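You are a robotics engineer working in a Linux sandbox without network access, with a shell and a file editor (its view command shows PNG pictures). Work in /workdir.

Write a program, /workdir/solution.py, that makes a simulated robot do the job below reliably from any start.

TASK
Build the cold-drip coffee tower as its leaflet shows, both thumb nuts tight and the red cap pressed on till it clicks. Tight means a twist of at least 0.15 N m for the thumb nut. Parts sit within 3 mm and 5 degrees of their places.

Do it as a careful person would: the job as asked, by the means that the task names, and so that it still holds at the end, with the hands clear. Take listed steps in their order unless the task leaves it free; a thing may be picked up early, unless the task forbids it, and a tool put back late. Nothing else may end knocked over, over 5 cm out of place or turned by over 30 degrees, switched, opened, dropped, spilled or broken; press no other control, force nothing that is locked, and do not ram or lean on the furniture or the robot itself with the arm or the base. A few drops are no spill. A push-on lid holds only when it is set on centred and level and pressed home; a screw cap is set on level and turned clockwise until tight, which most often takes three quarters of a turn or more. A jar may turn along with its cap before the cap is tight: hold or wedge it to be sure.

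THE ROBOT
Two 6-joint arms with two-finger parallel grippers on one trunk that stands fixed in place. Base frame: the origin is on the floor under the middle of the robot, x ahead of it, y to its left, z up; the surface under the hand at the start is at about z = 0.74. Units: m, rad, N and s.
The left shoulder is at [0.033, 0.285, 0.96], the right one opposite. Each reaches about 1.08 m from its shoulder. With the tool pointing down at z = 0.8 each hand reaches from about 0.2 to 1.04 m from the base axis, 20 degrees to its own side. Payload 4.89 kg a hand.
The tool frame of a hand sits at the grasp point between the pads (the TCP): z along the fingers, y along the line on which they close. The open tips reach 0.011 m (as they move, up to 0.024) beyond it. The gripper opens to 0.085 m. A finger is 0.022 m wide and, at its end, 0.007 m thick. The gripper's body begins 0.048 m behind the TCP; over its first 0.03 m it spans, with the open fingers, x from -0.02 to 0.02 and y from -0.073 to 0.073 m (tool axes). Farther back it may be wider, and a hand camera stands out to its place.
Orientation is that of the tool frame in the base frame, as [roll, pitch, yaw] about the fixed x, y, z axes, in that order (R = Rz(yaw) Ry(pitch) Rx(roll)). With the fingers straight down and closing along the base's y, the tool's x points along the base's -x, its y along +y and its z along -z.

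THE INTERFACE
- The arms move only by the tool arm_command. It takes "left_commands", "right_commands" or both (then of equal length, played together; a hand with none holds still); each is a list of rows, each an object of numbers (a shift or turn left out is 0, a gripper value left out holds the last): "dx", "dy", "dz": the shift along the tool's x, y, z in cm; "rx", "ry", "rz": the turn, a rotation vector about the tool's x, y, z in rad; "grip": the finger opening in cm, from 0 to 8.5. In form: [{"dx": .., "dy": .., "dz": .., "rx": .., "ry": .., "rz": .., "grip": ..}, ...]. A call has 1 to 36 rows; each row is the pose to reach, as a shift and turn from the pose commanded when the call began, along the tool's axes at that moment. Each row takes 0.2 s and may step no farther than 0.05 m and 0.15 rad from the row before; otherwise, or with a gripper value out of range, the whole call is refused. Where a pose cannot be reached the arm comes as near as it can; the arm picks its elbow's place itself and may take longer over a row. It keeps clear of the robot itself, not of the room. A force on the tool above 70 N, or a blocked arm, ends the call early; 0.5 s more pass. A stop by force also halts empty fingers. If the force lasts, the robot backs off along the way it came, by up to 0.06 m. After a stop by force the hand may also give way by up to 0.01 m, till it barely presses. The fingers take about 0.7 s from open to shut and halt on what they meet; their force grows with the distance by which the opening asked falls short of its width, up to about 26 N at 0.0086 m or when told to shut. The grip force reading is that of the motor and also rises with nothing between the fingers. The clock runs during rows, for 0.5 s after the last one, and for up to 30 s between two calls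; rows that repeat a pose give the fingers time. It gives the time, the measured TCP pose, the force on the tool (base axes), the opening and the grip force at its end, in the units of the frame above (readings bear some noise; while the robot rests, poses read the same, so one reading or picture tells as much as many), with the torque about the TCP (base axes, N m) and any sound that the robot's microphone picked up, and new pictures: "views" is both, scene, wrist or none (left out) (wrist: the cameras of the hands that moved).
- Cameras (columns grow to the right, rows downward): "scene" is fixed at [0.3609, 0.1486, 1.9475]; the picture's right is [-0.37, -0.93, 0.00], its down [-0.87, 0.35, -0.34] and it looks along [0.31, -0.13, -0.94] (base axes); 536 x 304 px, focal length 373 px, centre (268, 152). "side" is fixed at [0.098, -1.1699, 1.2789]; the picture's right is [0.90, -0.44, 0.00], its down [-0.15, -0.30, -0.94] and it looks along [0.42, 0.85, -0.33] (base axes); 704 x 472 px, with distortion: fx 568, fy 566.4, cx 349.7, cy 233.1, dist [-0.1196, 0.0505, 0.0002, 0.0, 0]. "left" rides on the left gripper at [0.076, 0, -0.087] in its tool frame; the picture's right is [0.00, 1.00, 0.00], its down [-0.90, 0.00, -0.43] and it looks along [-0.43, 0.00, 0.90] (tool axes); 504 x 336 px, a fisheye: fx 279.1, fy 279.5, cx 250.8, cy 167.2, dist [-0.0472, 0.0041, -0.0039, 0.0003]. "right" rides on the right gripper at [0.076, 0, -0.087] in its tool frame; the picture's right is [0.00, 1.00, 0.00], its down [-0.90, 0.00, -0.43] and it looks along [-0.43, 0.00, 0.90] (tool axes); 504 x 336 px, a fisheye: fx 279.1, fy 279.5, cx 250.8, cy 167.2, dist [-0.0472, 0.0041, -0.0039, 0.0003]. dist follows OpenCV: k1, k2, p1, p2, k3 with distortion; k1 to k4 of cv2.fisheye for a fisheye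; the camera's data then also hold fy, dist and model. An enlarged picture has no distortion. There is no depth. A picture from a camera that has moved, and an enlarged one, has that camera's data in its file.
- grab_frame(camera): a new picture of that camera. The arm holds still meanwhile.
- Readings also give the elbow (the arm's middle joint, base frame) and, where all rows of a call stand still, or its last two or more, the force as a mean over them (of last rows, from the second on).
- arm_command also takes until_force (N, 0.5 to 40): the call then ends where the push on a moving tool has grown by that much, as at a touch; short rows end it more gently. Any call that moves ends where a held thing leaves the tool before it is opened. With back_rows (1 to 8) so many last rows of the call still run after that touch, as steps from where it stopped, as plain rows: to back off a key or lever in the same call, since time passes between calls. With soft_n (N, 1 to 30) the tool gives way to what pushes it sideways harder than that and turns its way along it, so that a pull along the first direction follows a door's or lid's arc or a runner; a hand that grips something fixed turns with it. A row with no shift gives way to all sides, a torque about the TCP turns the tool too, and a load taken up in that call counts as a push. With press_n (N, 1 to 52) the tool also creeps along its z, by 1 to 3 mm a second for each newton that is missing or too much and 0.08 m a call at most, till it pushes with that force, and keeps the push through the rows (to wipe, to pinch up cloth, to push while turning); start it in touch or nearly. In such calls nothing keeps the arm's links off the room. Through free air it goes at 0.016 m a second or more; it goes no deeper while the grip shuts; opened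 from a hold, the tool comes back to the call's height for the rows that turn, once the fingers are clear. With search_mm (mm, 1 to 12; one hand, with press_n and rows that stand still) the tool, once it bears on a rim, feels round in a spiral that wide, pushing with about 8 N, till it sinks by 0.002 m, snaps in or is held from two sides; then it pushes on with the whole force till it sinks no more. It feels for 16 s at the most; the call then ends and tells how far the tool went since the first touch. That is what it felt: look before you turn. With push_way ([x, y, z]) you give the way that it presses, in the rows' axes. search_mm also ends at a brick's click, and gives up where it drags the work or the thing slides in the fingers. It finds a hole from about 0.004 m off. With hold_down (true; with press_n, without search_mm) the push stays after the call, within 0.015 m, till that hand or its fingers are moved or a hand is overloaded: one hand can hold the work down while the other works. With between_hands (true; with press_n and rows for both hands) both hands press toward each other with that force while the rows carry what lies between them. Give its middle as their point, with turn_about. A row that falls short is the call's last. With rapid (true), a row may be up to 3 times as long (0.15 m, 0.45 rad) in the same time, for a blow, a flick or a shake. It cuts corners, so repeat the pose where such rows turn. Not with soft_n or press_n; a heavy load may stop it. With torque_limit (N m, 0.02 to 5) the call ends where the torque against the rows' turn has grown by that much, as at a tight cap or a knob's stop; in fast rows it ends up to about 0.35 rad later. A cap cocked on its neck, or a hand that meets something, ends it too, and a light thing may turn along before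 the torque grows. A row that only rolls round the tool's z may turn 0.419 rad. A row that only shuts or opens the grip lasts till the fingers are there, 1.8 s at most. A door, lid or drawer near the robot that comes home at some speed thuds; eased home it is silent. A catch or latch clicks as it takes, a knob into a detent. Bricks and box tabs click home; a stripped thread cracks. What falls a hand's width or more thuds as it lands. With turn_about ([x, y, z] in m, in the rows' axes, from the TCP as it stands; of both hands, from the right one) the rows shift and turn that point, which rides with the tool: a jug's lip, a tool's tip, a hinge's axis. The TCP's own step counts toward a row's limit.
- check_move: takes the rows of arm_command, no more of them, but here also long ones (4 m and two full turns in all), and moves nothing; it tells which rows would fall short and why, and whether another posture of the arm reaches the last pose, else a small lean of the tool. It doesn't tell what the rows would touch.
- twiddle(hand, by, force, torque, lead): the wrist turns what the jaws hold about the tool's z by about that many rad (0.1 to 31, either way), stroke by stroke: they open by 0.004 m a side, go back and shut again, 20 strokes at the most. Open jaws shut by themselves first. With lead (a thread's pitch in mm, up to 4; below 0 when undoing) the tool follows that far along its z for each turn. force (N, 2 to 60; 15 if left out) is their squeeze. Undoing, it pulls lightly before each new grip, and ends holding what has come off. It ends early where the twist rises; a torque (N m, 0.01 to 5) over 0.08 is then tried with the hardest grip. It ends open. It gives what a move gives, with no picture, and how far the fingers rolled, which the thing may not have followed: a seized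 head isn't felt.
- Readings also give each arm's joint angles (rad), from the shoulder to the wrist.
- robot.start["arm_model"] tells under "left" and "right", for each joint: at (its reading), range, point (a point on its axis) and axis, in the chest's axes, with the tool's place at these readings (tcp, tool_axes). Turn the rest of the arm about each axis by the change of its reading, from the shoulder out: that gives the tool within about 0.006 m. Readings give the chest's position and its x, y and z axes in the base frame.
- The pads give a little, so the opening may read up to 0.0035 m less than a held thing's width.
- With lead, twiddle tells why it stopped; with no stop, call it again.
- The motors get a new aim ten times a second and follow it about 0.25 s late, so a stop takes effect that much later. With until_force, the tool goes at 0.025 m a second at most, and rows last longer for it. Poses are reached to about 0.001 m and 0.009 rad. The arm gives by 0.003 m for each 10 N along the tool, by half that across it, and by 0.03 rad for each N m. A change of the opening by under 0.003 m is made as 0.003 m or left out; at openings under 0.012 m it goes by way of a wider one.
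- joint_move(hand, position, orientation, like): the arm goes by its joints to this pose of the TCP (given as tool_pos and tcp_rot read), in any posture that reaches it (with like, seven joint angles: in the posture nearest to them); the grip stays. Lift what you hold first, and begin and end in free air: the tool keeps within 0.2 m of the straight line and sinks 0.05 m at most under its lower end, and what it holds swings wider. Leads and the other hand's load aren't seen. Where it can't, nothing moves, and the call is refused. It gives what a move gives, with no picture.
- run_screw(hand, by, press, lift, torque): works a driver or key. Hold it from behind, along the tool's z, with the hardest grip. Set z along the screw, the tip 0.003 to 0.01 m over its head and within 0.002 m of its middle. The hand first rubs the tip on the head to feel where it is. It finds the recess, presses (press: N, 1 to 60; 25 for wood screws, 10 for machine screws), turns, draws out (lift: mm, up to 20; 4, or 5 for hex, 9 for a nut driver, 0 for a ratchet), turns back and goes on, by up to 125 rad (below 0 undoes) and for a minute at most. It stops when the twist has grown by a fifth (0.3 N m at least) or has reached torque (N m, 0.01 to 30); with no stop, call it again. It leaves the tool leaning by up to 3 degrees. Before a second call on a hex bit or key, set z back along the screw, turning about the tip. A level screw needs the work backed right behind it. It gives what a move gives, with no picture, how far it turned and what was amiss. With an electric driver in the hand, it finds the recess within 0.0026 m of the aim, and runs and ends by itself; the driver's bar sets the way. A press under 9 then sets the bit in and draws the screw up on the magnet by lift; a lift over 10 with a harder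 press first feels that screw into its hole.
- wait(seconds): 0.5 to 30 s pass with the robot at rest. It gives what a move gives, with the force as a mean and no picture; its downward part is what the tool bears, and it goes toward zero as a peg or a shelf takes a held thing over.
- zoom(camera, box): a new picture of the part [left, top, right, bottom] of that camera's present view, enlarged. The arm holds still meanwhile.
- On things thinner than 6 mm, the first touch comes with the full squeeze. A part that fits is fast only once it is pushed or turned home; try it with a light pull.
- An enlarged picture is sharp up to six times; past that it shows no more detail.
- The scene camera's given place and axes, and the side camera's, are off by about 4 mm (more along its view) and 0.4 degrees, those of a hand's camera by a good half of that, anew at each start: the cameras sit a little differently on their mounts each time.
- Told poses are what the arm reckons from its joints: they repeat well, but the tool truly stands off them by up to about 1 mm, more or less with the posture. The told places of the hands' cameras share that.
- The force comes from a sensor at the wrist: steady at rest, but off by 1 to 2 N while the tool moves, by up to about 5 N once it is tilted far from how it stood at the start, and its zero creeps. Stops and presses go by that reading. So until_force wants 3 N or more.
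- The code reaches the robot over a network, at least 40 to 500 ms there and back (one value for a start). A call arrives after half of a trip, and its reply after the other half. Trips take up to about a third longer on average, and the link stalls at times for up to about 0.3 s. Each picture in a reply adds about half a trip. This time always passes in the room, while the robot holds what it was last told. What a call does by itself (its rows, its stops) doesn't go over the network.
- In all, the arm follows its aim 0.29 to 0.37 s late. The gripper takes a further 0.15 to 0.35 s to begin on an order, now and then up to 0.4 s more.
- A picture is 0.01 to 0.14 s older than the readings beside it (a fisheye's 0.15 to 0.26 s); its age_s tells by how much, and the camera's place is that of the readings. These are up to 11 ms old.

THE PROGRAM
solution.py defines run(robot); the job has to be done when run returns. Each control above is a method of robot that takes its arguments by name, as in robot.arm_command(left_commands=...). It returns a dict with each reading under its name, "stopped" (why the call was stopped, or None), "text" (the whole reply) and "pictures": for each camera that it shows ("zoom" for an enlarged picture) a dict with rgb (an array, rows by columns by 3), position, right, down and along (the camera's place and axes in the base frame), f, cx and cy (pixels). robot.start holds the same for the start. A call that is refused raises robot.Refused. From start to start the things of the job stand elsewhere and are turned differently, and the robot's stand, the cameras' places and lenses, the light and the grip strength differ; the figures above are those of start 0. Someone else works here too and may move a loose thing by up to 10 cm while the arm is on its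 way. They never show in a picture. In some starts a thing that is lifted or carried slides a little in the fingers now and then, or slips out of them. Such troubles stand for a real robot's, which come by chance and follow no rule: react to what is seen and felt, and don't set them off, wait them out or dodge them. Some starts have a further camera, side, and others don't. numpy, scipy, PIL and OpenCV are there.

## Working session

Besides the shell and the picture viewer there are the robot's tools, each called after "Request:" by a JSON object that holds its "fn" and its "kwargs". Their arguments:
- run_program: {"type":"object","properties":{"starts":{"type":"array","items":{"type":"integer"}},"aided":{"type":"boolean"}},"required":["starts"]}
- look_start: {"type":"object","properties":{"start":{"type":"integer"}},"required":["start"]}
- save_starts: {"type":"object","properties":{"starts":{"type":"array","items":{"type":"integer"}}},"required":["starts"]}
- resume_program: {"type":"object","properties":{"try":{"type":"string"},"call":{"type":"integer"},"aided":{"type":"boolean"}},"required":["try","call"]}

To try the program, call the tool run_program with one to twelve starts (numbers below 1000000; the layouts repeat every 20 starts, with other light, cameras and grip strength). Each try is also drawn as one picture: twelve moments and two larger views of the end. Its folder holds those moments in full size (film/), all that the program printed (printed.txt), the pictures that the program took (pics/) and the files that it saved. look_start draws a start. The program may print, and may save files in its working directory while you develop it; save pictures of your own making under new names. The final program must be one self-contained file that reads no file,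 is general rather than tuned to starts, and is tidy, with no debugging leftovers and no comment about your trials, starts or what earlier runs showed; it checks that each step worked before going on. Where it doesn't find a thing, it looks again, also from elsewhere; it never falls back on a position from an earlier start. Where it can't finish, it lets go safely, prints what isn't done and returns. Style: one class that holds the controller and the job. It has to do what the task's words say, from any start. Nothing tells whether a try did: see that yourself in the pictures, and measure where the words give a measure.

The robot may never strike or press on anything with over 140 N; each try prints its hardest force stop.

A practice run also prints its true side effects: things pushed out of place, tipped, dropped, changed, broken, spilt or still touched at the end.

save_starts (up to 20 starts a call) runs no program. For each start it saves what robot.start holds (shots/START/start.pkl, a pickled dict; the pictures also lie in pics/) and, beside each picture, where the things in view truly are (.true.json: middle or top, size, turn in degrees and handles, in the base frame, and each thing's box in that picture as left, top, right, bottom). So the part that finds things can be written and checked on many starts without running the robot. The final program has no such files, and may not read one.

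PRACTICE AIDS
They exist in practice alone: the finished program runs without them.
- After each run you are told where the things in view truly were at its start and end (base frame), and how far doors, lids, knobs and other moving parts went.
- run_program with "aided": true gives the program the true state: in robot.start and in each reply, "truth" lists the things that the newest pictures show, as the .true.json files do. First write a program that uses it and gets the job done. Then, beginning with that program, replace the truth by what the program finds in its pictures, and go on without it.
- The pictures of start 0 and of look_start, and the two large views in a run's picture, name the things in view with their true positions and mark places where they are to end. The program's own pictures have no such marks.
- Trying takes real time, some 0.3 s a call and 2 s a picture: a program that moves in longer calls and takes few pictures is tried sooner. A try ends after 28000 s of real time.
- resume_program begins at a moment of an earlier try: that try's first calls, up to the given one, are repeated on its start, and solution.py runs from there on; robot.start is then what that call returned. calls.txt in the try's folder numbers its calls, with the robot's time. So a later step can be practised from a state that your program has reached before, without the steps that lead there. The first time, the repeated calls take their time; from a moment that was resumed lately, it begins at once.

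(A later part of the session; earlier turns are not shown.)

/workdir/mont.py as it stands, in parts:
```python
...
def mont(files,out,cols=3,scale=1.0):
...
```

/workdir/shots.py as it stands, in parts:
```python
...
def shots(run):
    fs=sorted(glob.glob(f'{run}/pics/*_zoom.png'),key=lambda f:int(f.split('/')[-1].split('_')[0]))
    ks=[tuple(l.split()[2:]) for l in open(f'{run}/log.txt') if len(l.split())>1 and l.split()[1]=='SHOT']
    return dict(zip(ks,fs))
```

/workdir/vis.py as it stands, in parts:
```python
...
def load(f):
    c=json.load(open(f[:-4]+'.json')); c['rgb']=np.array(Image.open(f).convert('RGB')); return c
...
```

```bash
cd /workdir && cat solution.py && cat shots.py mont.py dump.py && ls runs runs/009_start2 && ls runs/009_start2/pics | head -30
```

```text
import numpy as np, cv2, time, pickle
from scipy.spatial.transform import Rotation as Rot
def frame(yaw=0.,pitch=0.):
    # yaw 0: closing along y, camera toward the robot; pitch>0: fingers lean forward
    return Rot.from_euler('z',yaw).as_matrix()@Rot.from_euler('y',-pitch).as_matrix()@np.diag([-1.,1,-1])
CAMP=np.array([0.076,0,-0.087]); CAMA=np.array([-0.43,0,0.9028])
class Bot:
    def __init__(s,robot):
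        s.r=robot; s.st=dict(robot.start)
    def upd(s,d):
        s.st.update(d); return d
    def pose(s,h):
        return np.array(s.st[h+'_tool_pos']),Rot.from_euler('xyz',s.st[h+'_tcp_rot']).as_matrix()
    def move(s,h,p=None,R=None,grip=None,step=0.04,rstep=0.13,**kw):
        while True:
            p0,R0=s.pose(h)
            if p is None:p=p0
            if R is None:R=R0
            d=R0.T@(np.array(p)-p0); w=Rot.from_matrix(R0.T@R).as_rotvec()
            n=max(1,int(np.ceil(max(np.linalg.norm(d)/step,np.linalg.norm(w)/rstep))))
            rows=[]
            for i in range(1,min(n,36)+1):
                a=d*i/n*100;b=w*i/n
                row=dict(dx=a[0],dy=a[1],dz=a[2],rx=b[0],ry=b[1],rz=b[2])
                if grip is not None: row['grip']=grip*100
                rows.append({k:float(v) for k,v in row.items()})
            o=s.upd(s.r.arm_command(**{h+'_commands':rows},**kw))
            if n<=36 or o['stopped']: return o
    def aim(s,h,target,dist,yaw,pitch):
        R=frame(yaw,pitch); c=np.array(target)-R@CAMA*dist
        return s.move(h,c-R@CAMP,R)
    def zoom(s,h,k,c=(250.8,167.2)):
        w,hh=252/k,168/k
        return s.r.zoom(camera=h,box=[c[0]-w,c[1]-hh,c[0]+w,c[1]+hh])['pictures']['zoom']
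    def zoom_at(s,h,P,size):
        # zoom on world point P, covering `size` m
        p,R=s.pose(h); c=p+R@CAMP
        Rc=R@np.array([[0,1,0],[-0.9028,0,-0.43],[-0.43,0,0.9028]]).T
        q=Rc.T@(np.array(P)-c); r=np.hypot(q[0],q[1]); th=np.arctan2(r,q[2])
        td=th*(1-0.0472*th**2+0.0041*th**4); u=250.8+279.1*td*q[0]/max(r,1e-9); v=167.2+279.5*td*q[1]/max(r,1e-9)
        w=max(42,279*size/2/np.linalg.norm(q))
        return s.r.zoom(camera=h,box=[float(max(0,u-w)),float(max(0,v-w)),float(min(504,u+w)),float(min(336,v+w))])['pictures']['zoom']
class Cnt:
    def __init__(s,r): s.r=r; s.n=0; s.start=r.start; s.f=open('log.txt','w')
    def __getattr__(s,k):
        def f(**kw):
            s.n+=1; return getattr(s.r,k)(**kw)
        return f
    def log(s,*a): print(s.n,*a,file=s.f,flush=True)
def run(robot):
    r=Cnt(robot); b=Bot(r); T={t['name']:np.array(t['centre']) for t in robot.start['truth']}; t0=time.time()
    def Z(h,box,*tag): r.zoom(camera=h,box=box); r.log('SHOT',h,*tag)
    for h,sg,y in(('left',1,0.40),('right',-1,-0.28)):
        for i,(P,pt) in enumerate((([0.58,y,1.15],-0.15),([0.77,y,1.08],-0.2))):
            b.move(h,P,frame(0,pt),views='wrist')
            for j,box in enumerate(([60,0,270,210],[234,0,444,210],[110,130,270,290],[234,130,394,290])): Z(h,box,'survey',i,j)
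        if h=='left': P=T['tank lid']
        else: P=min((T[k] for k in('dark shelf','pale shelf') if k in T),key=lambda p:np.hypot(p[0]-.06,p[1]+.42))
        sz=0.09 if h=='left' else 0.23
        for i,(d,yaw,pt) in enumerate((([0,0,.36],1.57,0),([0,0,.36],-1.57,0),([0,0,.18],-1.57,0),([0,0,.18],1.57,0),([0.02,0.1,.2],0,0),([-0.13,-0.08,.2],0,0.5))):
            b.move(h,P+d,frame(yaw,pt)); b.zoom_at(h,P,sz); r.log('SHOT',h,'cal',i)
        P=T['drip tower base']
        b.move(h,[min(P[0]-0.05,0.7),P[1]+sg*0.05,0.98],frame(0,0.1)); b.zoom_at(h,P,0.26); r.log('SHOT',h,'base')
        b.move(h,[0.5,sg*0.45,1.1],frame(0,0))
    if abs(robot.start['left_tool_pos'][0]-0.5249)<1e-3:
        b.move('right',[0.6,-0.15,1.1],frame(1.5708,1.127))
        for yaw in(1.5708,0):
            b.move('left',[0.6,0.14,1.0],frame(yaw,0))
            for g in (0.085,0.064,0.03,0.013) if yaw else (0.064,):
                b.move('left',grip=g); b.upd(r.wait(seconds=1)); b.zoom_at('right',[0.6,0.14,1.07],0.26); r.log('SHOT','grip',yaw,g); r.log(b.pose('left'),b.st['left_grip_width'])
                b.zoom_at('right',[0.6,0.14,1.01],0.12); r.log('SHOT','gripz',yaw,g)
    print(round(time.time()-t0))
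import glob
def shots(run):
    fs=sorted(glob.glob(f'{run}/pics/*_zoom.png'),key=lambda f:int(f.split('/')[-1].split('_')[0]))
    ks=[tuple(l.split()[2:]) for l in open(f'{run}/log.txt') if len(l.split())>1 and l.split()[1]=='SHOT']
    return dict(zip(ks,fs))
import sys,glob
from PIL import Image, ImageDraw
def mont(files,out,cols=3,scale=1.0):
    ims=[Image.open(f).convert('RGB') for f in files]
    w=max(i.size[0] for i in ims);h=max(i.size[1] for i in ims)
    W=Image.new('RGB',(w*cols,h*((len(ims)+cols-1)//cols)))
    for k,(i,f) in enumerate(zip(ims,files)):
        ImageDraw.Draw(i).text((3,3),f.split('/')[-1],fill=(255,255,0))
        W.paste(i,((k%cols)*w,(k//cols)*h))
    if scale!=1: W=W.resize((int(W.size[0]*scale),int(W.size[1]*scale)),Image.LANCZOS)
    W.save(out)
if __name__=='__main__':
    mont(sys.argv[4:],sys.argv[1],int(sys.argv[2]),float(sys.argv[3]))
import json,glob,sys
for s in range(20):
    seen=[]
    for f in sorted(glob.glob(f'shots/{s}/pics/*.true.json')):
        for t in json.load(open(f))['things']:
            k=(t['name'],tuple(t.get('centre',t.get('top',[]))))
            if k not in [x[0] for x in seen]: seen.append((k,t))
    print('==',s)
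    for k,t in sorted(seen,key=lambda x:x[0]):
        if len(sys.argv)>1 and s not in map(int,sys.argv[1:]): continue
        print('  ',t['name'],t.get('centre'),t['size'],t['yaw'],t['tilt'],t['foot_top_z'],{a:b for a,b in t.items() if a not in ('name','centre','size','yaw','tilt','foot_top_z','box')} or '')
runs:
002_start0
003_start0
004_start2
005_start2
006_start2
007_start2
007_start3
008_start0
008_start2
009_start0
009_start1
009_start10
009_start15
009_start16
009_start2
009_start3
009_start4
009_start5
009_start6
009_start7
009_start8

runs/009_start2:
calls.txt
film
film.png
log.txt
pics
printed.txt
solution.py
000_left.json
000_left.png
000_right.json
000_right.png
000_scene.json
000_scene.png
000_side.json
000_side.png
001_left.json
001_left.png
002_zoom.json
002_zoom.png
003_zoom.json
003_zoom.png
004_zoom.json
004_zoom.png
005_zoom.json
005_zoom.png
006_left.json
006_left.png
007_zoom.json
007_zoom.png
008_zoom.json
008_zoom.png
010_zoom.json
010_zoom.png
011_zoom.json
011_zoom.png
013_zoom.json
013_zoom.png
```

```bash
cd /workdir && python -c "
from shots import shots
from mont import mont
S=shots('runs/009_start2')
print(S)
mont([S[k] for k in S if k[0] in('grip',)],'pics/a.png',3,1.0)
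"; cat runs/009_start2/log.txt | tail -22
```

```text
{('left', 'survey', '0', '0'): 'runs/009_start2/pics/002_zoom.png', ('left', 'survey', '0', '1'): 'runs/009_start2/pics/003_zoom.png', ('left', 'survey', '0', '2'): 'runs/009_start2/pics/004_zoom.png', ('left', 'survey', '0', '3'): 'runs/009_start2/pics/005_zoom.png', ('left', 'survey', '1', '0'): 'runs/009_start2/pics/007_zoom.png', ('left', 'survey', '1', '1'): 'runs/009_start2/pics/008_zoom.png', ('left', 'survey', '1', '2'): 'runs/009_start2/pics/010_zoom.png', ('left', 'survey', '1', '3'): 'runs/009_start2/pics/011_zoom.png', ('left', 'cal', '0'): 'runs/009_start2/pics/013_zoom.png', ('left', 'cal', '1'): 'runs/009_start2/pics/016_zoom.png', ('left', 'cal', '2'): 'runs/009_start2/pics/018_zoom.png', ('left', 'cal', '3'): 'runs/009_start2/pics/020_zoom.png', ('left', 'cal', '4'): 'runs/009_start2/pics/023_zoom.png', ('left', 'cal', '5'): 'runs/009_start2/pics/026_zoom.png', ('left', 'base'): 'runs/009_start2/pics/028_zoom.png', ('right', 'survey', '0', '0'): 'runs/009_start2/pics/032_zoom.png', ('right', 'survey', '0', '1'): 'runs/009_start2/pics/033_zoom.png', ('right', 'survey', '0', '2'): 'runs/009_start2/pics/034_zoom.png', ('right', 'survey', '0', '3'): 'runs/009_start2/pics/035_zoom.png', ('right', 'survey', '1', '0'): 'runs/009_start2/pics/037_zoom.png', ('right', 'survey', '1', '1'): 'runs/009_start2/pics/038_zoom.png', ('right', 'survey', '1', '2'): 'runs/009_start2/pics/039_zoom.png', ('right', 'survey', '1', '3'): 'runs/009_start2/pics/040_zoom.png', ('right', 'cal', '0'): 'runs/009_start2/pics/043_zoom.png', ('right', 'cal', '1'): 'runs/009_start2/pics/046_zoom.png', ('right', 'cal', '2'): 'runs/009_start2/pics/048_zoom.png', ('right', 'cal', '3'): 'runs/009_start2/pics/051_zoom.png', ('right', 'cal',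 '4'): 'runs/009_start2/pics/054_zoom.png', ('right', 'cal', '5'): 'runs/009_start2/pics/056_zoom.png', ('right', 'base'): 'runs/009_start2/pics/058_zoom.png', ('grip', '1.5708', '0.085'): 'runs/009_start2/pics/067_zoom.png', ('gripz', '1.5708', '0.085'): 'runs/009_start2/pics/068_zoom.png', ('grip', '1.5708', '0.064'): 'runs/009_start2/pics/071_zoom.png', ('gripz', '1.5708', '0.064'): 'runs/009_start2/pics/072_zoom.png', ('grip', '1.5708', '0.03'): 'runs/009_start2/pics/076_zoom.png', ('gripz', '1.5708', '0.03'): 'runs/009_start2/pics/077_zoom.png', ('grip', '1.5708', '0.013'): 'runs/009_start2/pics/080_zoom.png', ('gripz', '1.5708', '0.013'): 'runs/009_start2/pics/081_zoom.png', ('grip', '0', '0.064'): 'runs/009_start2/pics/087_zoom.png', ('gripz', '0', '0.064'): 'runs/009_start2/pics/088_zoom.png'}
       [-1.08420217e-19,  1.59265292e-03, -9.99998732e-01]])) 0.0853
56 SHOT gripz 1.5708 0.085
59 SHOT grip 1.5708 0.064
59 (array([0.6002, 0.1402, 0.9987]), array([[-2.03673204e-04, -9.99998711e-01, -1.59265288e-03],
       [-9.99999979e-01,  2.03672945e-04,  3.24380722e-07],
       [-1.08420217e-19,  1.59265292e-03, -9.99998732e-01]])) 0.0645
60 SHOT gripz 1.5708 0.064
63 SHOT grip 1.5708 0.03
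63 (array([0.6002, 0.1402, 0.9987]), array([[-2.03673204e-04, -9.99998711e-01, -1.59265288e-03],
       [-9.99999979e-01,  2.03672945e-04,  3.24380722e-07],
       [-1.08420217e-19,  1.59265292e-03, -9.99998732e-01]])) 0.0305
64 SHOT gripz 1.5708 0.03
67 SHOT grip 1.5708 0.013
67 (array([0.6002, 0.1402, 0.9987]), array([[-2.03673204e-04, -9.99998711e-01, -1.59265288e-03],
       [-9.99999979e-01,  2.03672945e-04,  3.24380722e-07],
       [-1.08420217e-19,  1.59265292e-03, -9.99998732e-01]])) 0.0132
68 SHOT gripz 1.5708 0.013
72 SHOT grip 0 0.064
72 (array([0.6001, 0.1402, 1.0004]), array([[-9.99996732e-01, -1.59183809e-03,  2.00064473e-03],
       [-1.59264973e-03,  9.99998650e-01, -4.04160579e-04],
       [-1.99999867e-03, -4.07345584e-04, -9.99997917e-01]])) 0.0645
73 SHOT gripz 0 0.064
```

View /workdir/pics/a.png

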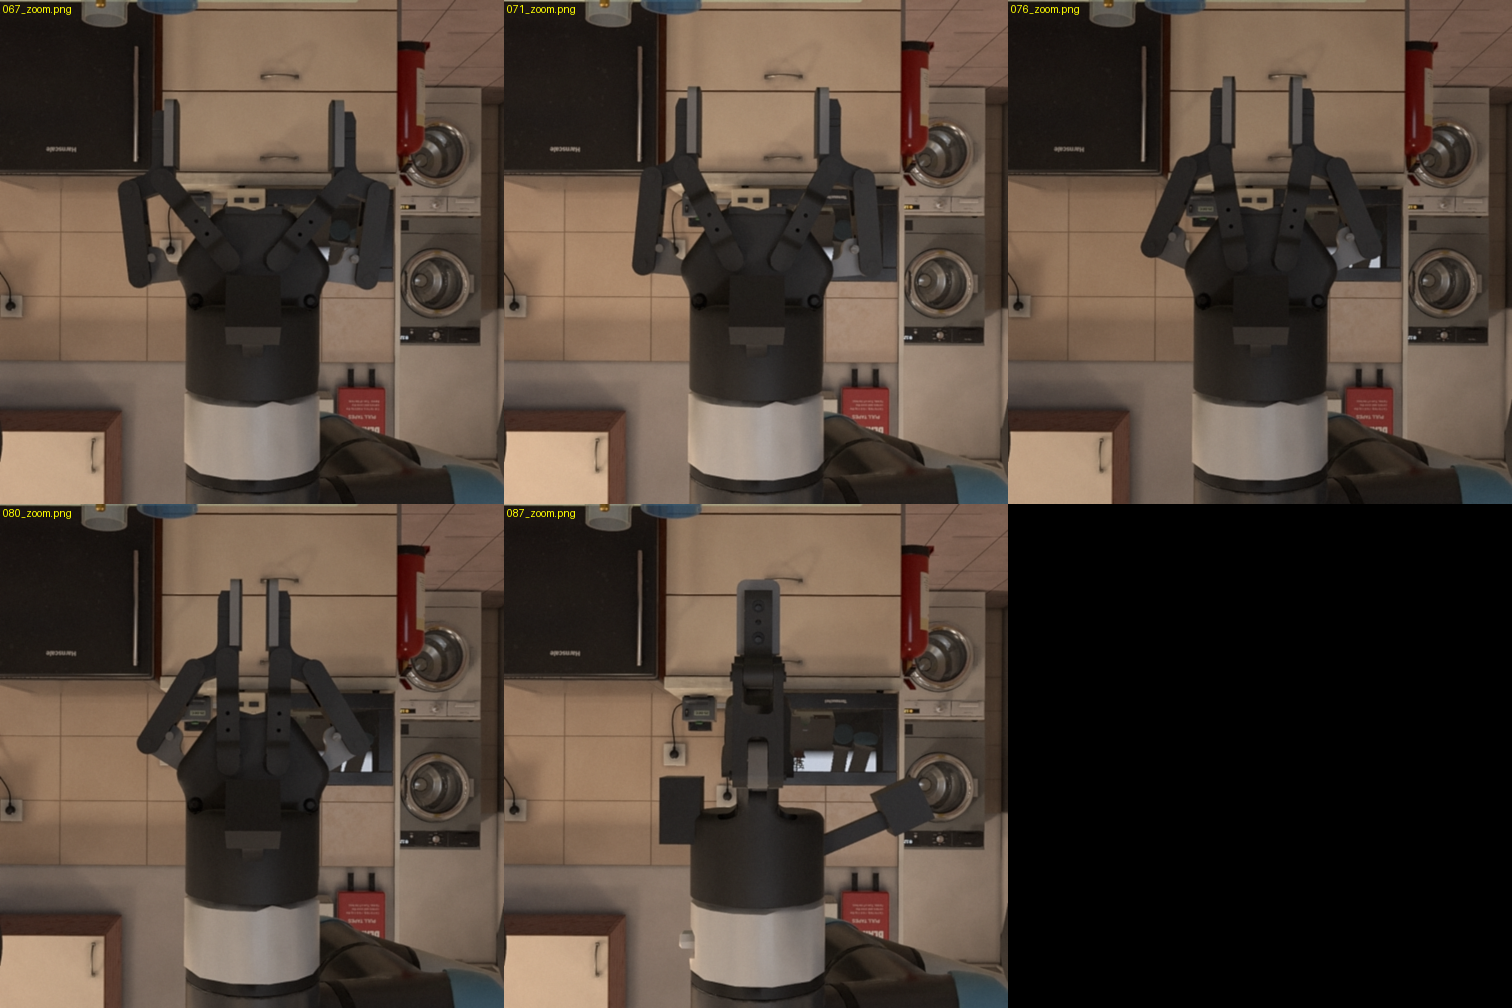

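```bash
cd /workdir
python -c "
from shots import shots
from mont import mont
S=shots('runs/009_start6')
mont([S[k] for k in S if k[1] in('survey',)],'pics/a.png',4,0.8)
mont([S[k] for k in S if k[1] in('cal','base')],'pics/b.png',5,0.6)
"; python dump.py 6 | grep -A20 '== 6' | grep -v ==
```

```text
   amber grounds glass [0.82, 0.376, 0.788] [0.056, 0.056, 0.088] -86.0 0 [0.744, 0.832] 
   blue water glass [0.721, 0.381, 0.795] [0.056, 0.056, 0.102] -86.0 0 [0.744, 0.846] 
   dark shelf [0.621, -0.231, 0.759] [0.184, 0.058, 0.012] 176.0 0 [0.752, 0.765] 
   drip collar [0.605, 0.321, 0.753] [0.05, 0.05, 0.019] -86.0 0 [0.744, 0.763] 
   drip spreader [0.599, 0.491, 0.754] [0.056, 0.056, 0.02] -63.0 0 [0.744, 0.764] 
   drip tower base [0.737, 0.075, 0.763] [0.21, 0.124, 0.046] -87.0 0 [0.74, 0.786] 
   drip valve [0.772, 0.308, 0.809] [0.022, 0.022, 0.13] -86.0 0 [0.744, 0.874] 
   lower post [0.84, -0.24, 0.815] [0.024, 0.024, 0.142] -90.0 0 [0.744, 0.886] 
   lower post [0.84, -0.18, 0.815] [0.024, 0.024, 0.142] -90.0 0 [0.744, 0.886] 
   pale shelf [0.876, -0.423, 0.753] [0.184, 0.058, 0.012] 2.0 14 [0.74, 0.766] 
   small carafe [0.816, 0.492, 0.784] [0.066, 0.066, 0.08] 15.0 0 [0.744, 0.824] 
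   stone filter [0.737, 0.457, 0.773] [0.048, 0.048, 0.058] -101.0 0 [0.744, 0.802] 
   tank lid [0.625, 0.393, 0.753] [0.058, 0.058, 0.018] -86.0 0 [0.744, 0.762] 
   thumb nut [0.574, -0.153, 0.752] [0.026, 0.026, 0.016] -125.0 0 [0.744, 0.76] 
   upper post [0.84, -0.36, 0.805] [0.024, 0.024, 0.123] -90.0 0 [0.744, 0.867] 
   upper post [0.84, -0.3, 0.805] [0.024, 0.024, 0.123] -90.0 0 [0.744, 0.867] 
```

View /workdir/pics/a.png

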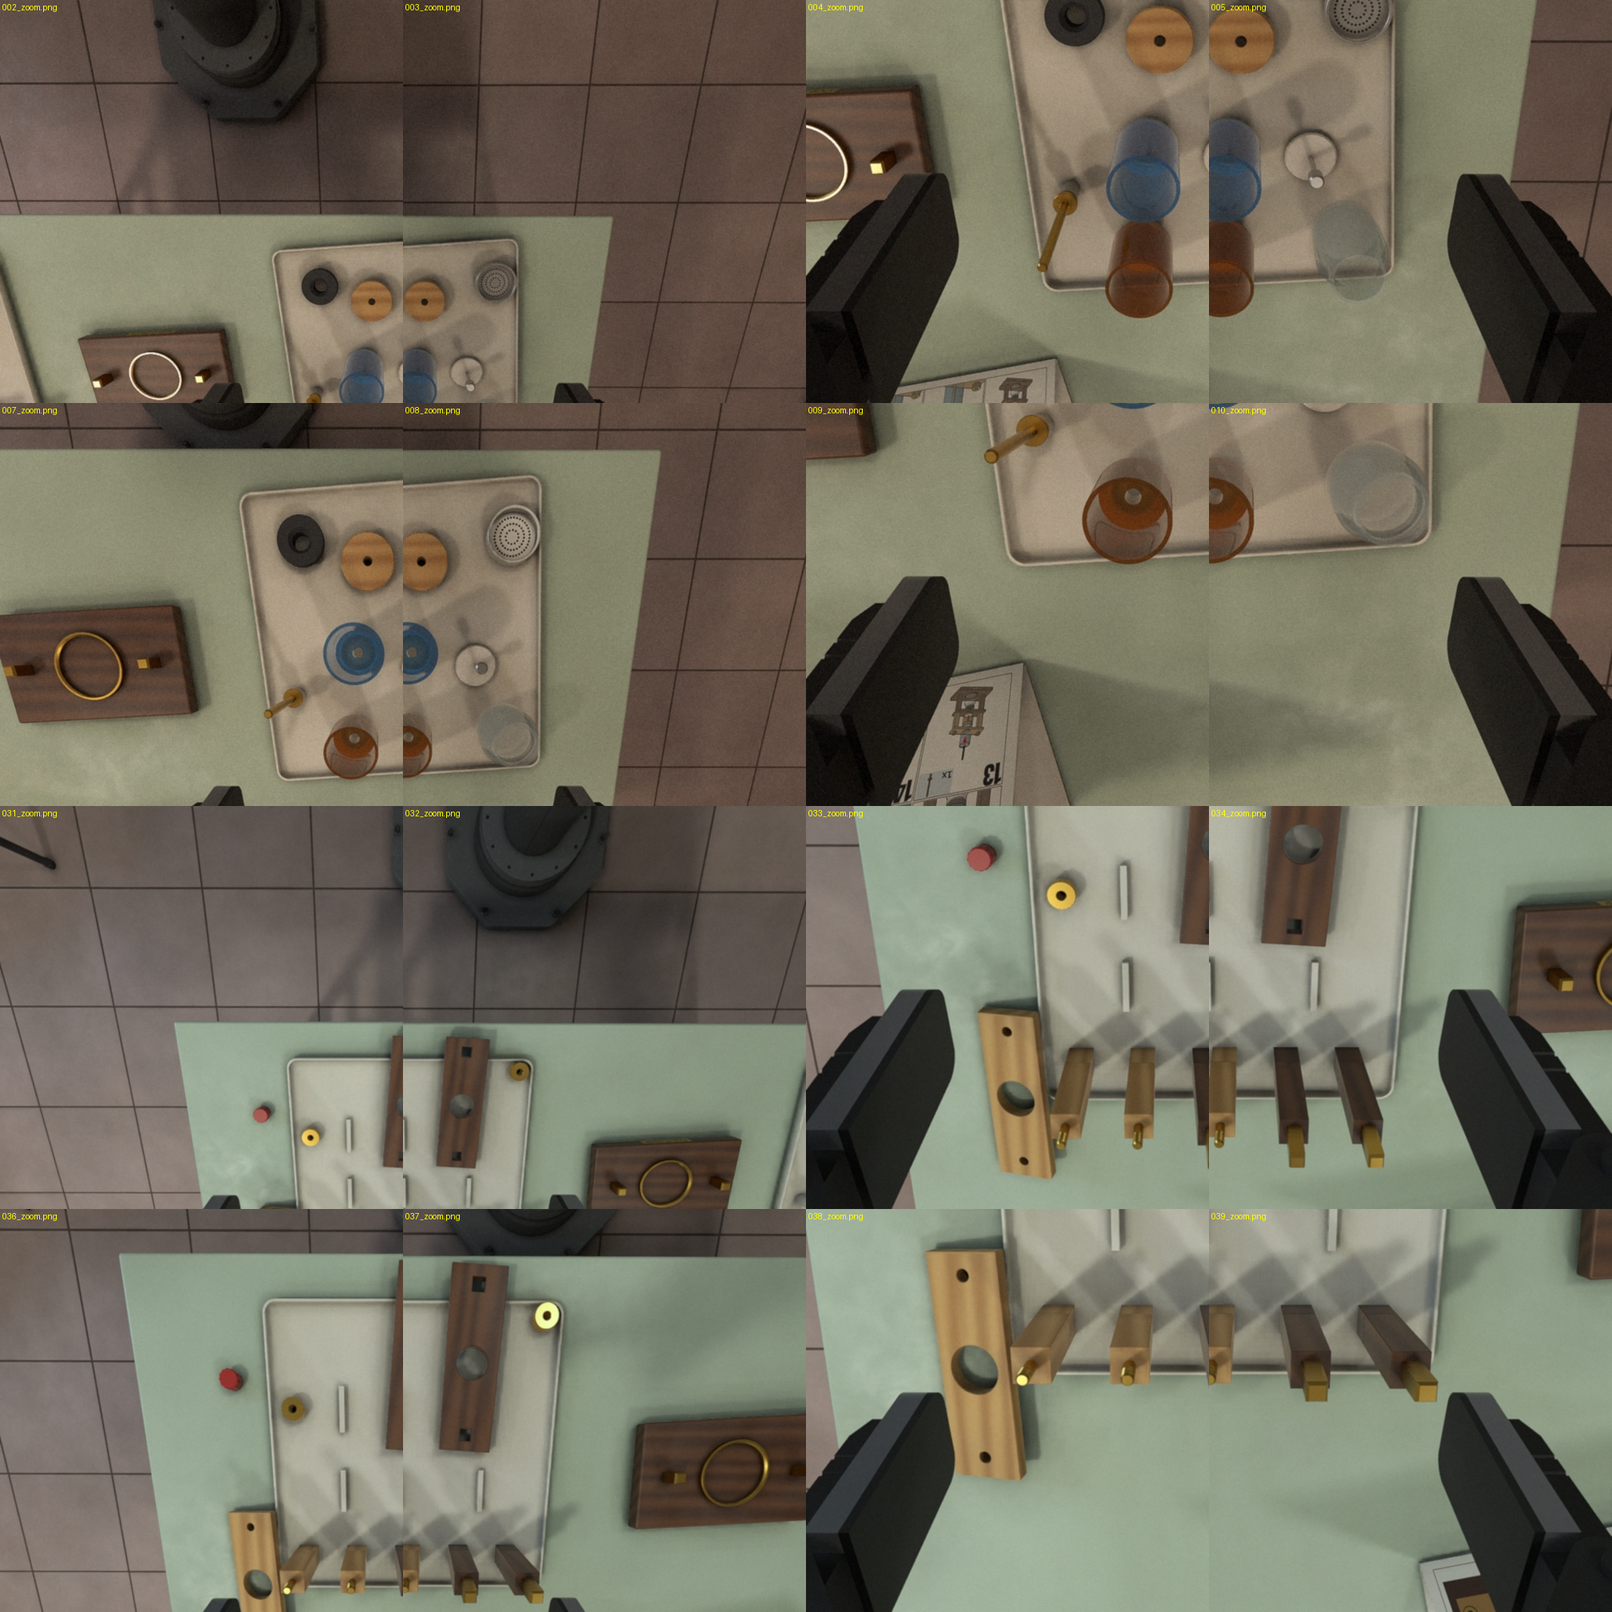

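View /workdir/pics/b.png

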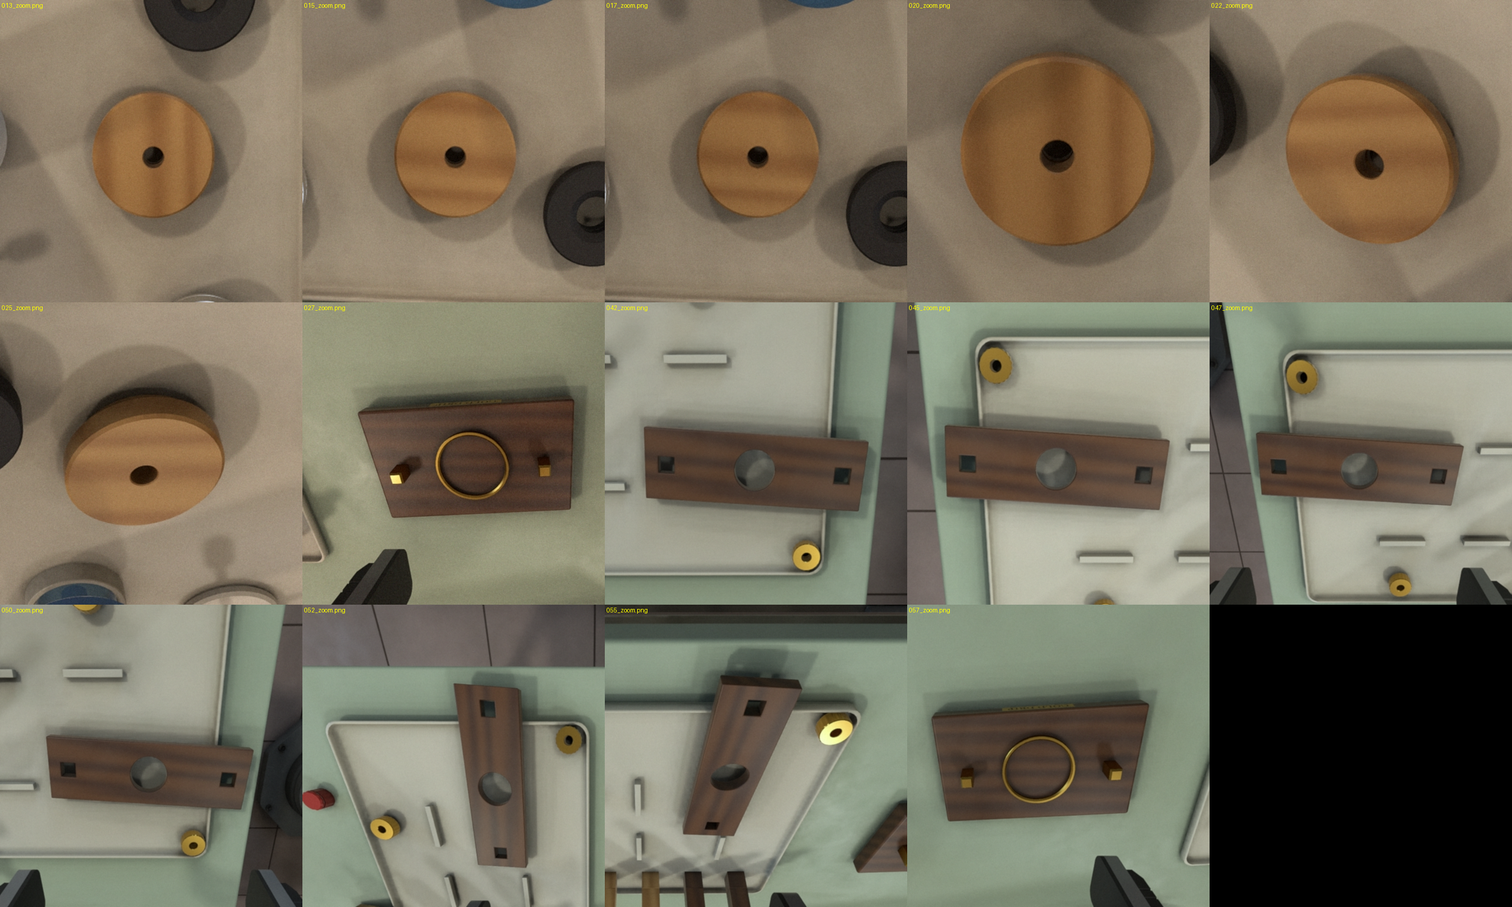

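```bash
cd /workdir && cat > truth.py <<'E'
import json,glob,numpy as np
def truth(s):
    seen={}
    for f in sorted(glob.glob(f'/workdir/shots/{s%20}/pics/*.true.json')):
        for t in json.load(open(f))['things']:
            if 'centre' in t: seen[(t['name'],tuple(t['centre']))]=t
    return list(seen.values())
E
python -c "
from truth import *
for s in range(20):
    T=truth(s); b=[t for t in T if 'base' in t['name']][0]; c=np.array(b['centre'][:2]); a=np.radians(b['yaw']); u=np.array([np.cos(a),np.sin(a)])*.07
    L=np.array([.06,.42]);R=np.array([.06,-.42]); d=lambda p,q:round(float(np.linalg.norm(p-q)),3)
    P=[t['centre'][:2] for t in T if 'post' in t['name']]
    print(s,c,b['yaw'],'R',d(c,R),d(c+u,R),d(c-u,R),'L',d(c,L),d(c+u,L),d(c-u,L),'post',max(P,key=lambda p:p[1]),max(d(np.array(p),R) for p in P))
"; grep -l drag runs/*/solution.py; ls runs/00[4-7]*; sed -n 1,40p runs/007_start2/solution.py | tail -5
```

```text
0 [0.616 0.105] -84.0 R 0.765 0.724 0.809 L 0.639 0.682 0.601 post [0.79, -0.13] 0.785
1 [ 0.663 -0.007] -106.0 R 0.731 0.678 0.786 L 0.739 0.765 0.719 post [0.792, -0.238] 0.754
2 [0.63  0.096] -90.0 R 0.769 0.724 0.817 L 0.656 0.693 0.624 post [0.79, -0.13] 0.785
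3 [0.779 0.003] -85.0 R 0.834 0.807 0.867 L 0.831 0.873 0.793 post [0.89, -0.23] 0.851
4 [0.803 0.131] -111.0 R 0.925 0.867 0.985 L 0.797 0.801 0.8 post [0.89, -0.13] 0.879
5 [0.815 0.19 ] -55.0 R 0.971 0.968 0.978 L 0.789 0.845 0.735 post [0.89, -0.08] 0.897
6 [0.737 0.075] -87.0 R 0.839 0.803 0.879 L 0.76 0.797 0.727 post [0.84, -0.18] 0.816
7 [0.606 0.023] -102.0 R 0.703 0.65 0.759 L 0.675 0.706 0.65 post [0.74, -0.18] 0.721
8 [0.665 0.098] -56.0 R 0.796 0.792 0.807 L 0.685 0.748 0.624 post [0.79, -0.13] 0.785
9 [0.705 0.148] -75.0 R 0.859 0.831 0.893 L 0.7 0.745 0.659 post [0.84, -0.08] 0.851
10 [0.699 0.023] -101.0 R 0.778 0.729 0.829 L 0.752 0.78 0.73 post [0.89, -0.18] 0.864
11 [ 0.675 -0.002] -67.0 R 0.744 0.733 0.76 L 0.746 0.806 0.688 post [0.84, -0.23] 0.803
12 [0.807 0.123] -85.0 R 0.924 0.889 0.961 L 0.804 0.838 0.775 post [0.89, -0.08] 0.897
13 [0.572 0.112] -54.0 R 0.738 0.729 0.754 L 0.598 0.663 0.534 post [0.74, -0.13] 0.739
14 [ 0.695 -0.01 ] -69.0 R 0.756 0.745 0.773 L 0.767 0.825 0.711 post [0.89, -0.23] 0.851
15 [0.839 0.024] -54.0 R 0.897 0.907 0.892 L 0.874 0.937 0.812 post [0.94, -0.18] 0.912
16 [0.69  0.021] -101.0 R 0.769 0.72 0.821 L 0.746 0.774 0.723 post [0.89, -0.18] 0.864
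17 [ 0.666 -0.016] -75.0 R 0.728 0.709 0.754 L 0.747 0.802 0.694 post [0.84, -0.23] 0.803
18 [0.63  0.118] -76.0 R 0.784 0.752 0.82 L 0.645 0.694 0.601 post [0.786, -0.081] 0.801
19 [0.695 0.   ] -79.0 R 0.761 0.737 0.791 L 0.761 0.812 0.714 post [0.79, -0.23] 0.754
runs/005_start2/solution.py
runs/006_start2/solution.py
runs/004_start2:
calls.txt
film
film.png
pics
printed.txt
solution.py

runs/005_start2:
calls.txt
film
film.png
pics
printed.txt
solution.py

runs/006_start2:
calls.txt
film
film.png
pics
printed.txt
solution.py

runs/007_start2:
calls.txt
film
film.png
pics
printed.txt
solution.py

runs/007_start3:
calls.txt
film
film.png
pics
printed.txt
solution.py
        # zoom on world point P, covering `size` m
        p,R=s.pose(h); c=p+R@CAMP
        Rc=R@np.array([[0,1,0],[-0.9028,0,-0.43],[-0.43,0,0.9028]]).T
        q=Rc.T@(np.array(P)-c); r=np.hypot(q[0],q[1]); th=np.arctan2(r,q[2])
        td=th*(1-0.0472*th**2+0.0041*th**4); u=250.8+279.1*td*q[0]/max(r,1e-9); v=167.2+279.5*td*q[1]/max(r,1e-9)
```

```bash
cd /workdir && grep -n -i -B3 -A8 drag runs/006_start2/solution.py | head -50; cat runs/006_start2/printed.txt | tail -12 | cut -c1-300; python -c "
from PIL import Image
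im=Image.open('runs/006_start2/film.png'); print(im.size)"
```

```text
53-    L(b.move(h,grip=0.0),'shut')
54-    p,R=b.pose(h)
55-    for i in range(1,5):
56:        L(b.move(h,p+[0.025*i,0,0],frame(np.pi/2+0.15*i),step=0.005,rstep=0.03),'drag')
57-    L(b.move(h,grip=0.04),'open')
58-    p,R=b.pose(h)
59-    L(b.move(h,p+[0,0,0.1],views='both'))
chest axes: [[1.0, 0.0, 0.0], [0.0, 1.0, 0.0], [0.0, 0.0, 1.0]]
stopped in row 3 (right hand): the force on the tool changed by as much as was asked; the commanded pose now lies on the row's line, as far along as the tool got
dict_keys(['stopped', 'text', 'time', 'left_tool_pos', 'left_tcp_rot', 'left_wrist_force', 'left_torque', 'left_grip_width', 'left_grasp_force', 'left_joint angles', 'left_elbow', 'right_tool_pos', 'right_tcp_rot', 'right_wrist_force', 'right_torque', 'right_grip_width', 'right_grasp_force', 'right_
w 43.1 [0.6299, 0.0261, 0.7837] [-3.142, 0.0, -1.573] [-0.1, 0.4, 0.1] [-0.04, -0.02, 0.02] 0.04 0.0 None |  rt 7.0
up 44.1 [0.63, 0.0262, 0.787] [-3.14, 0.0, -1.573] [-0.1, 0.6, -0.5] [-0.09, -0.02, 0.0] 0.04 0.0 None |  rt 8.0
shut 45.5 [0.6294, 0.026, 0.7867] [3.14, 0.0, -1.573] [-2.7, 0.6, -0.2] [-0.17, -0.05, 0.01] 0.012 33.7 None |  rt 9.5
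drag 47.5 [0.6551, 0.026, 0.7855] [3.14, 0.0, -1.415] [-3.7, 0.0, -0.1] [-0.07, 0.05, -0.02] 0.012 34.0 None |  rt 11.9
drag 49.2 [0.6795, 0.0265, 0.7856] [-3.14, 0.003, -1.274] [-2.2, 3.2, 0.3] [-0.11, 0.11, -0.07] 0.012 33.5 None |  rt 14.4
drag 51.2 [0.7046, 0.0258, 0.7868] [3.14, -0.001, -1.122] [-0.8, 4.2, -1.7] [-0.07, -0.03, -0.15] 0.012 33.4 None | , 1.0]] rt 16.9
drag 53.2 [0.7291, 0.0263, 0.7868] [-3.14, 0.002, -0.971] [-3.2, 3.4, 0.2] [-0.04, 0.04, -0.16] 0.012 33.6 None | , 1.0]] rt 19.5
open 54.7 [0.7292, 0.0263, 0.7888] [-3.14, 0.002, -0.971] [-0.3, 0.7, 0.3] [-0.1, -0.04, 0.01] 0.0395 0.0 None |  rt 21.0
 56.2 [0.7285, 0.0262, 0.8894] [-3.138, 0.002, -0.971] [-0.3, 0.3, -0.1] [-0.05, -0.04, 0.0] 0.0395 0.0 None |  rt 22.9
(1280, 1000)
```

View /workdir/runs/006_start2/film.png

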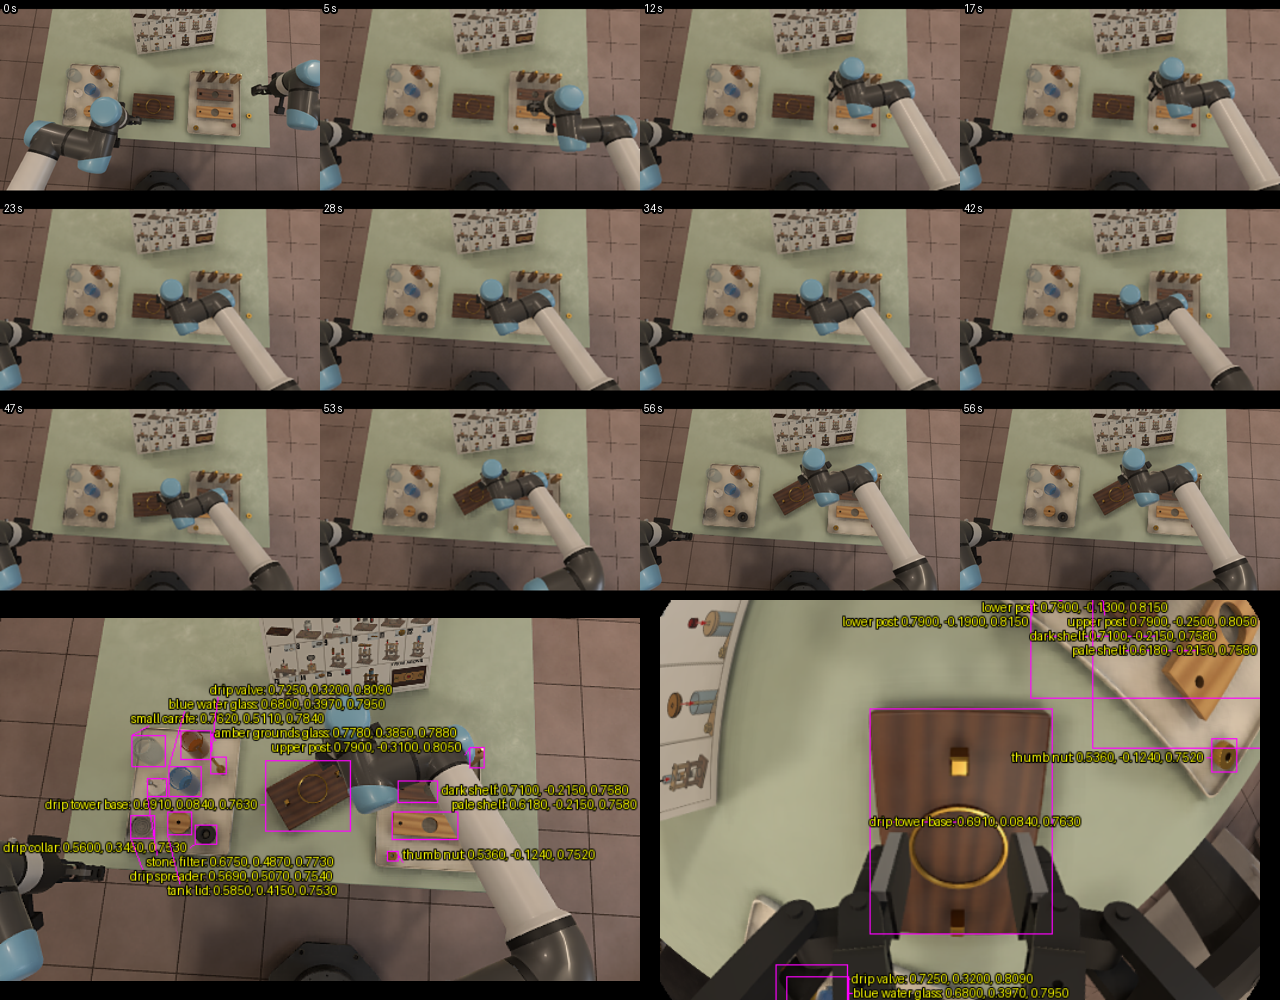

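```bash
cd /workdir && cat dims.py; python -c "
from truth import *
import collections
D=collections.defaultdict(list)
for s in range(20):
    for t in truth(s): D[t['name']].append((t['foot_top_z'][0],t['foot_top_z'][1],t['tilt']))
for k,v in D.items(): print(k,dict(collections.Counter(v)))
"; grep SHOT runs/008_start0/log.txt | cut -d' ' -f3- | tr '\n' ';'
```

```text
import sys,pickle
from vis import *; from shots import shots; from shapes import SH
np.set_printoptions(precision=2,suppress=True,linewidth=200)
S={**shots('runs/008_start2'),**shots('runs/008_start0')}
G=dict(collar=([0.56,0.345,.744],0.7765),spreader=([0.569,0.507,.744],0.7749),lid=([0.585,0.415,.744],0),blue=([0.68,0.397,.744],0.8408),amber=([0.778,0.385,.744],0.8259),carafe=([0.762,0.511,.744],0.8266),valve=([0.725,0.32,.744],0.8675),filter=([0.675,0.487,.744],0.8118),
 lower=([0.79,-0.13,.744],0.8564),upper=([0.79,-0.25,.744],0.8457),nut=([0.546,-0.108,.744],0.7762),dark=([0.71,-0.215,.752],0.7709))
WID=dict(collar=.0428,spreader=.0555,blue=.056,amber=.056,carafe=.0473,valve=.008,filter=.0127,lower=.024,upper=.024,nut=.024,dark=.058)
def frame(yaw=0.,pitch=0.): return rotv([0,0,yaw])@rotv([0,-pitch,0])@np.diag([-1.,1,-1])
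def obs(k):
    P,z=G[k]; P=np.array(P); sg=1 if P[1]>0 else -1; O=[]; Rz=rotv([0,0,np.pi/2*(k=='dark')]); H=max(z for pc in SH[k] for r,z in pc[4])*MM
    for t in('above','oblique'): O.append(NS(t=t,v=view(load(S[k,t])),p=P.copy(),R=Rz,w=0.075))
    if k=='lid': return O
    foot=z-P[2]; c=np.array([0.6,sg*0.14,1-H/2])
    if k!='collar': O.append(NS(t='own',v=view(load(S[k,'own'])),p=c.copy(),R=np.eye(3),w=WID[k]))
    O.append(NS(t='side',v=view(load(S[k,'side'])),p=c.copy(),R=np.eye(3),w=None))
    O.append(NS(t='under',v=view(load(S[k,'under'])),p=np.array([0.6,sg*0.14,1.0]),R=rotv([-sg*0.7,0,0]),w=None))
    return O
def posefit(sh,o,rng=0.006):
    for it,r in enumerate((rng,rng/3,rng/6)):
        s=samples(o.v,sh,o.p,o.R,o.w); ppm=o.v.f/np.linalg.norm(o.p-o.v.C); L=int(r*ppm*1.3)+3
        off,wt=peaks(o.v,s,L); J=jac(s,o.p); d0=np.zeros(6)
        if it<2:
            dirs=np.zeros((6,2)); dirs[:3]=o.v.R[:,:2]; d0=coarse(J,off,wt,dirs,[r,r],max(1.5,L/20))
        A=np.diag([1/.002]*3+[1/.01]*3)
        d,q=settle(J,off-(J@d0)[:,None],wt,A,np.zeros(6),3,30/len(J)); d+=d0
        o.p=o.p+d[:3]; o.R=rotv(d[3:])@o.R
    o.q=q.mean()
def dimfit(sh,O,fixed):
    for it in range(4):
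        names=sorted({('r',pi,r) for pi,pc in enumerate(sh) for r,z in pc[4]}|{('z',0,z) for pc in sh for r,z in pc[4]})
        n=len(names); Js=[];offs=[];wts=[];gains=[];Ks=[]
        for oi,o in enumerate(O):
            s=samples(o.v,sh,o.p,o.R,o.w); off,wt=peaks(o.v,s,10); J=np.zeros((len(off),n+6*len(O))); J[:,n+6*oi:n+6*oi+6]=jac(s,o.p)
            loc=(s.X-o.p)@o.R/MM; gl=s.g@o.R*MM
            for a,(pi,i,j) in enumerate(s.K):
                rnd,x,st,_,pr=sh[pi]; q=loc[a,:2]-[x,0]
                rad=q/np.linalg.norm(q) if rnd else np.sign(q)*(abs(q)-[st,0]>max(abs(q)-[st,0])-1e-3)
                u=0 if i==j else (loc[a,2]-pr[i][1])/(pr[j][1]-pr[i][1])
                for m,f in((i,1-u),(j,u)):
                    J[a,names.index(('r',pi,pr[m][0]))]+=f*gl[a,:2]@rad; J[a,names.index(('z',0,pr[m][1]))]+=f*gl[a,2]
            Js.append(J);offs.append(off);wts.append(wt);gains.append(np.full(len(J),60/len(J)));Ks+=[tuple(k) for k in s.K]
        A=np.diag([100 if (nm[0],nm[2]) in fixed else 1/0.7 for nm in names]+([1/.002]*3+[1/.01]*3)*len(O))
        d,q=settle(np.vstack(Js),np.vstack(offs),np.vstack(wts),A,np.zeros(len(A)),[5,3,2,1.5][it],np.concatenate(gains))
        new={nm:(nm[2] if (nm[0],nm[2]) in fixed else round(nm[2]+float(x),2)) for nm,x in zip(names,d)}
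        sh=[(a,b,c,e,[(new['r',pi,r],new['z',0,z]) for r,z in pr]) for pi,(a,b,c,e,pr) in enumerate(sh)]
        for oi,o in enumerate(O): e=d[n+6*oi:n+6*oi+6]; o.p=o.p+e[:3]; o.R=rotv(e[3:])@o.R
    Ks=np.array(Ks); sup={tuple(int(x) for x in k):round(float(q[(Ks==k).all(1)].mean()),1) for k in np.unique(Ks,axis=0) if k[1]==k[2]}
    return sh,sup
if __name__=='__main__':
  rows=[]
  for k in sys.argv[1:]:
    sh=SH[k]; O=obs(k)
    for o in O: posefit(sh,o)
    R=max(r for pc in sh for r,z in pc[4]); H=max(z for pc in sh for r,z in pc[4])
    sh,sup=dimfit(sh,O,{('r',R),('z',0),('z',H)})
    for o in O: posefit(sh,o,0.001)
    print(k,[pc[4] for pc in sh]); print('   sup',list(sup.values()),' q',[round(float(o.q),2) for o in O])
    row=[cv2.resize(draw(o.v,sh,o.p,o.R,o.w,1),(400,400),interpolation=cv2.INTER_AREA) for o in O]; rows.append(np.hstack(row+[0*row[0]]*(5-len(row))))
  Image.fromarray(np.vstack(rows)).save('pics/m.png')
drip tower base {(0.74, 0.786, 0): 20}
small carafe {(0.744, 0.824, 0): 20}
drip collar {(0.744, 0.763, 0): 19, (0.74, 0.759, 0): 1}
lower post {(0.744, 0.886, 0): 40}
upper post {(0.744, 0.867, 0): 40}
dark shelf {(0.752, 0.764, 0): 12, (0.752, 0.766, 1): 1, (0.74, 0.776, 7): 1, (0.75, 0.767, 3): 1, (0.752, 0.765, 0): 2, (0.74, 0.752, 0): 2, (0.751, 0.765, 1): 1}
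pale shelf {(0.74, 0.773, 14): 1, (0.752, 0.764, 0): 14, (0.74, 0.766, 14): 1, (0.752, 0.765, 0): 2, (0.74, 0.774, 7): 1, (0.74, 0.752, 0): 1}
amber grounds glass {(0.744, 0.832, 0): 19, (0.74, 0.828, 0): 1}
stone filter {(0.744, 0.802, 0): 19, (0.74, 0.798, 0): 1}
drip spreader {(0.744, 0.766, 2): 1, (0.744, 0.764, 0): 13, (0.743, 0.766, 2): 1, (0.739, 0.766, 7): 1, (0.738, 0.768, 7): 3, (0.743, 0.767, 2): 1}
blue water glass {(0.74, 0.842, 0): 4, (0.744, 0.846, 0): 16}
drip valve {(0.744, 0.874, 0): 20}
tank lid {(0.744, 0.762, 0): 19, (0.738, 0.766, 7): 1}
thumb nut {(0.744, 0.76, 0): 20}
lower above;lower oblique;lower own;lower side;lower under;upper above;upper oblique;upper own;upper side;upper under;nut above;nut oblique;nut own;nut side;nut under;dark above;dark oblique;dark own;dark side;dark under;
```

```bash
cd /workdir && python -c "
from shots import shots
from mont import mont
S=shots('runs/008_start0')
ks=[k for k in S if k[0] in('base','drip','cap','red')]
print(ks)
S2=shots('runs/009_start3')
mont([S[k] for k in ks][:4]+[S2[('left','base')],S2[('right','base')]],'pics/a.png',3,1.0)
"
```

```text
[]
```

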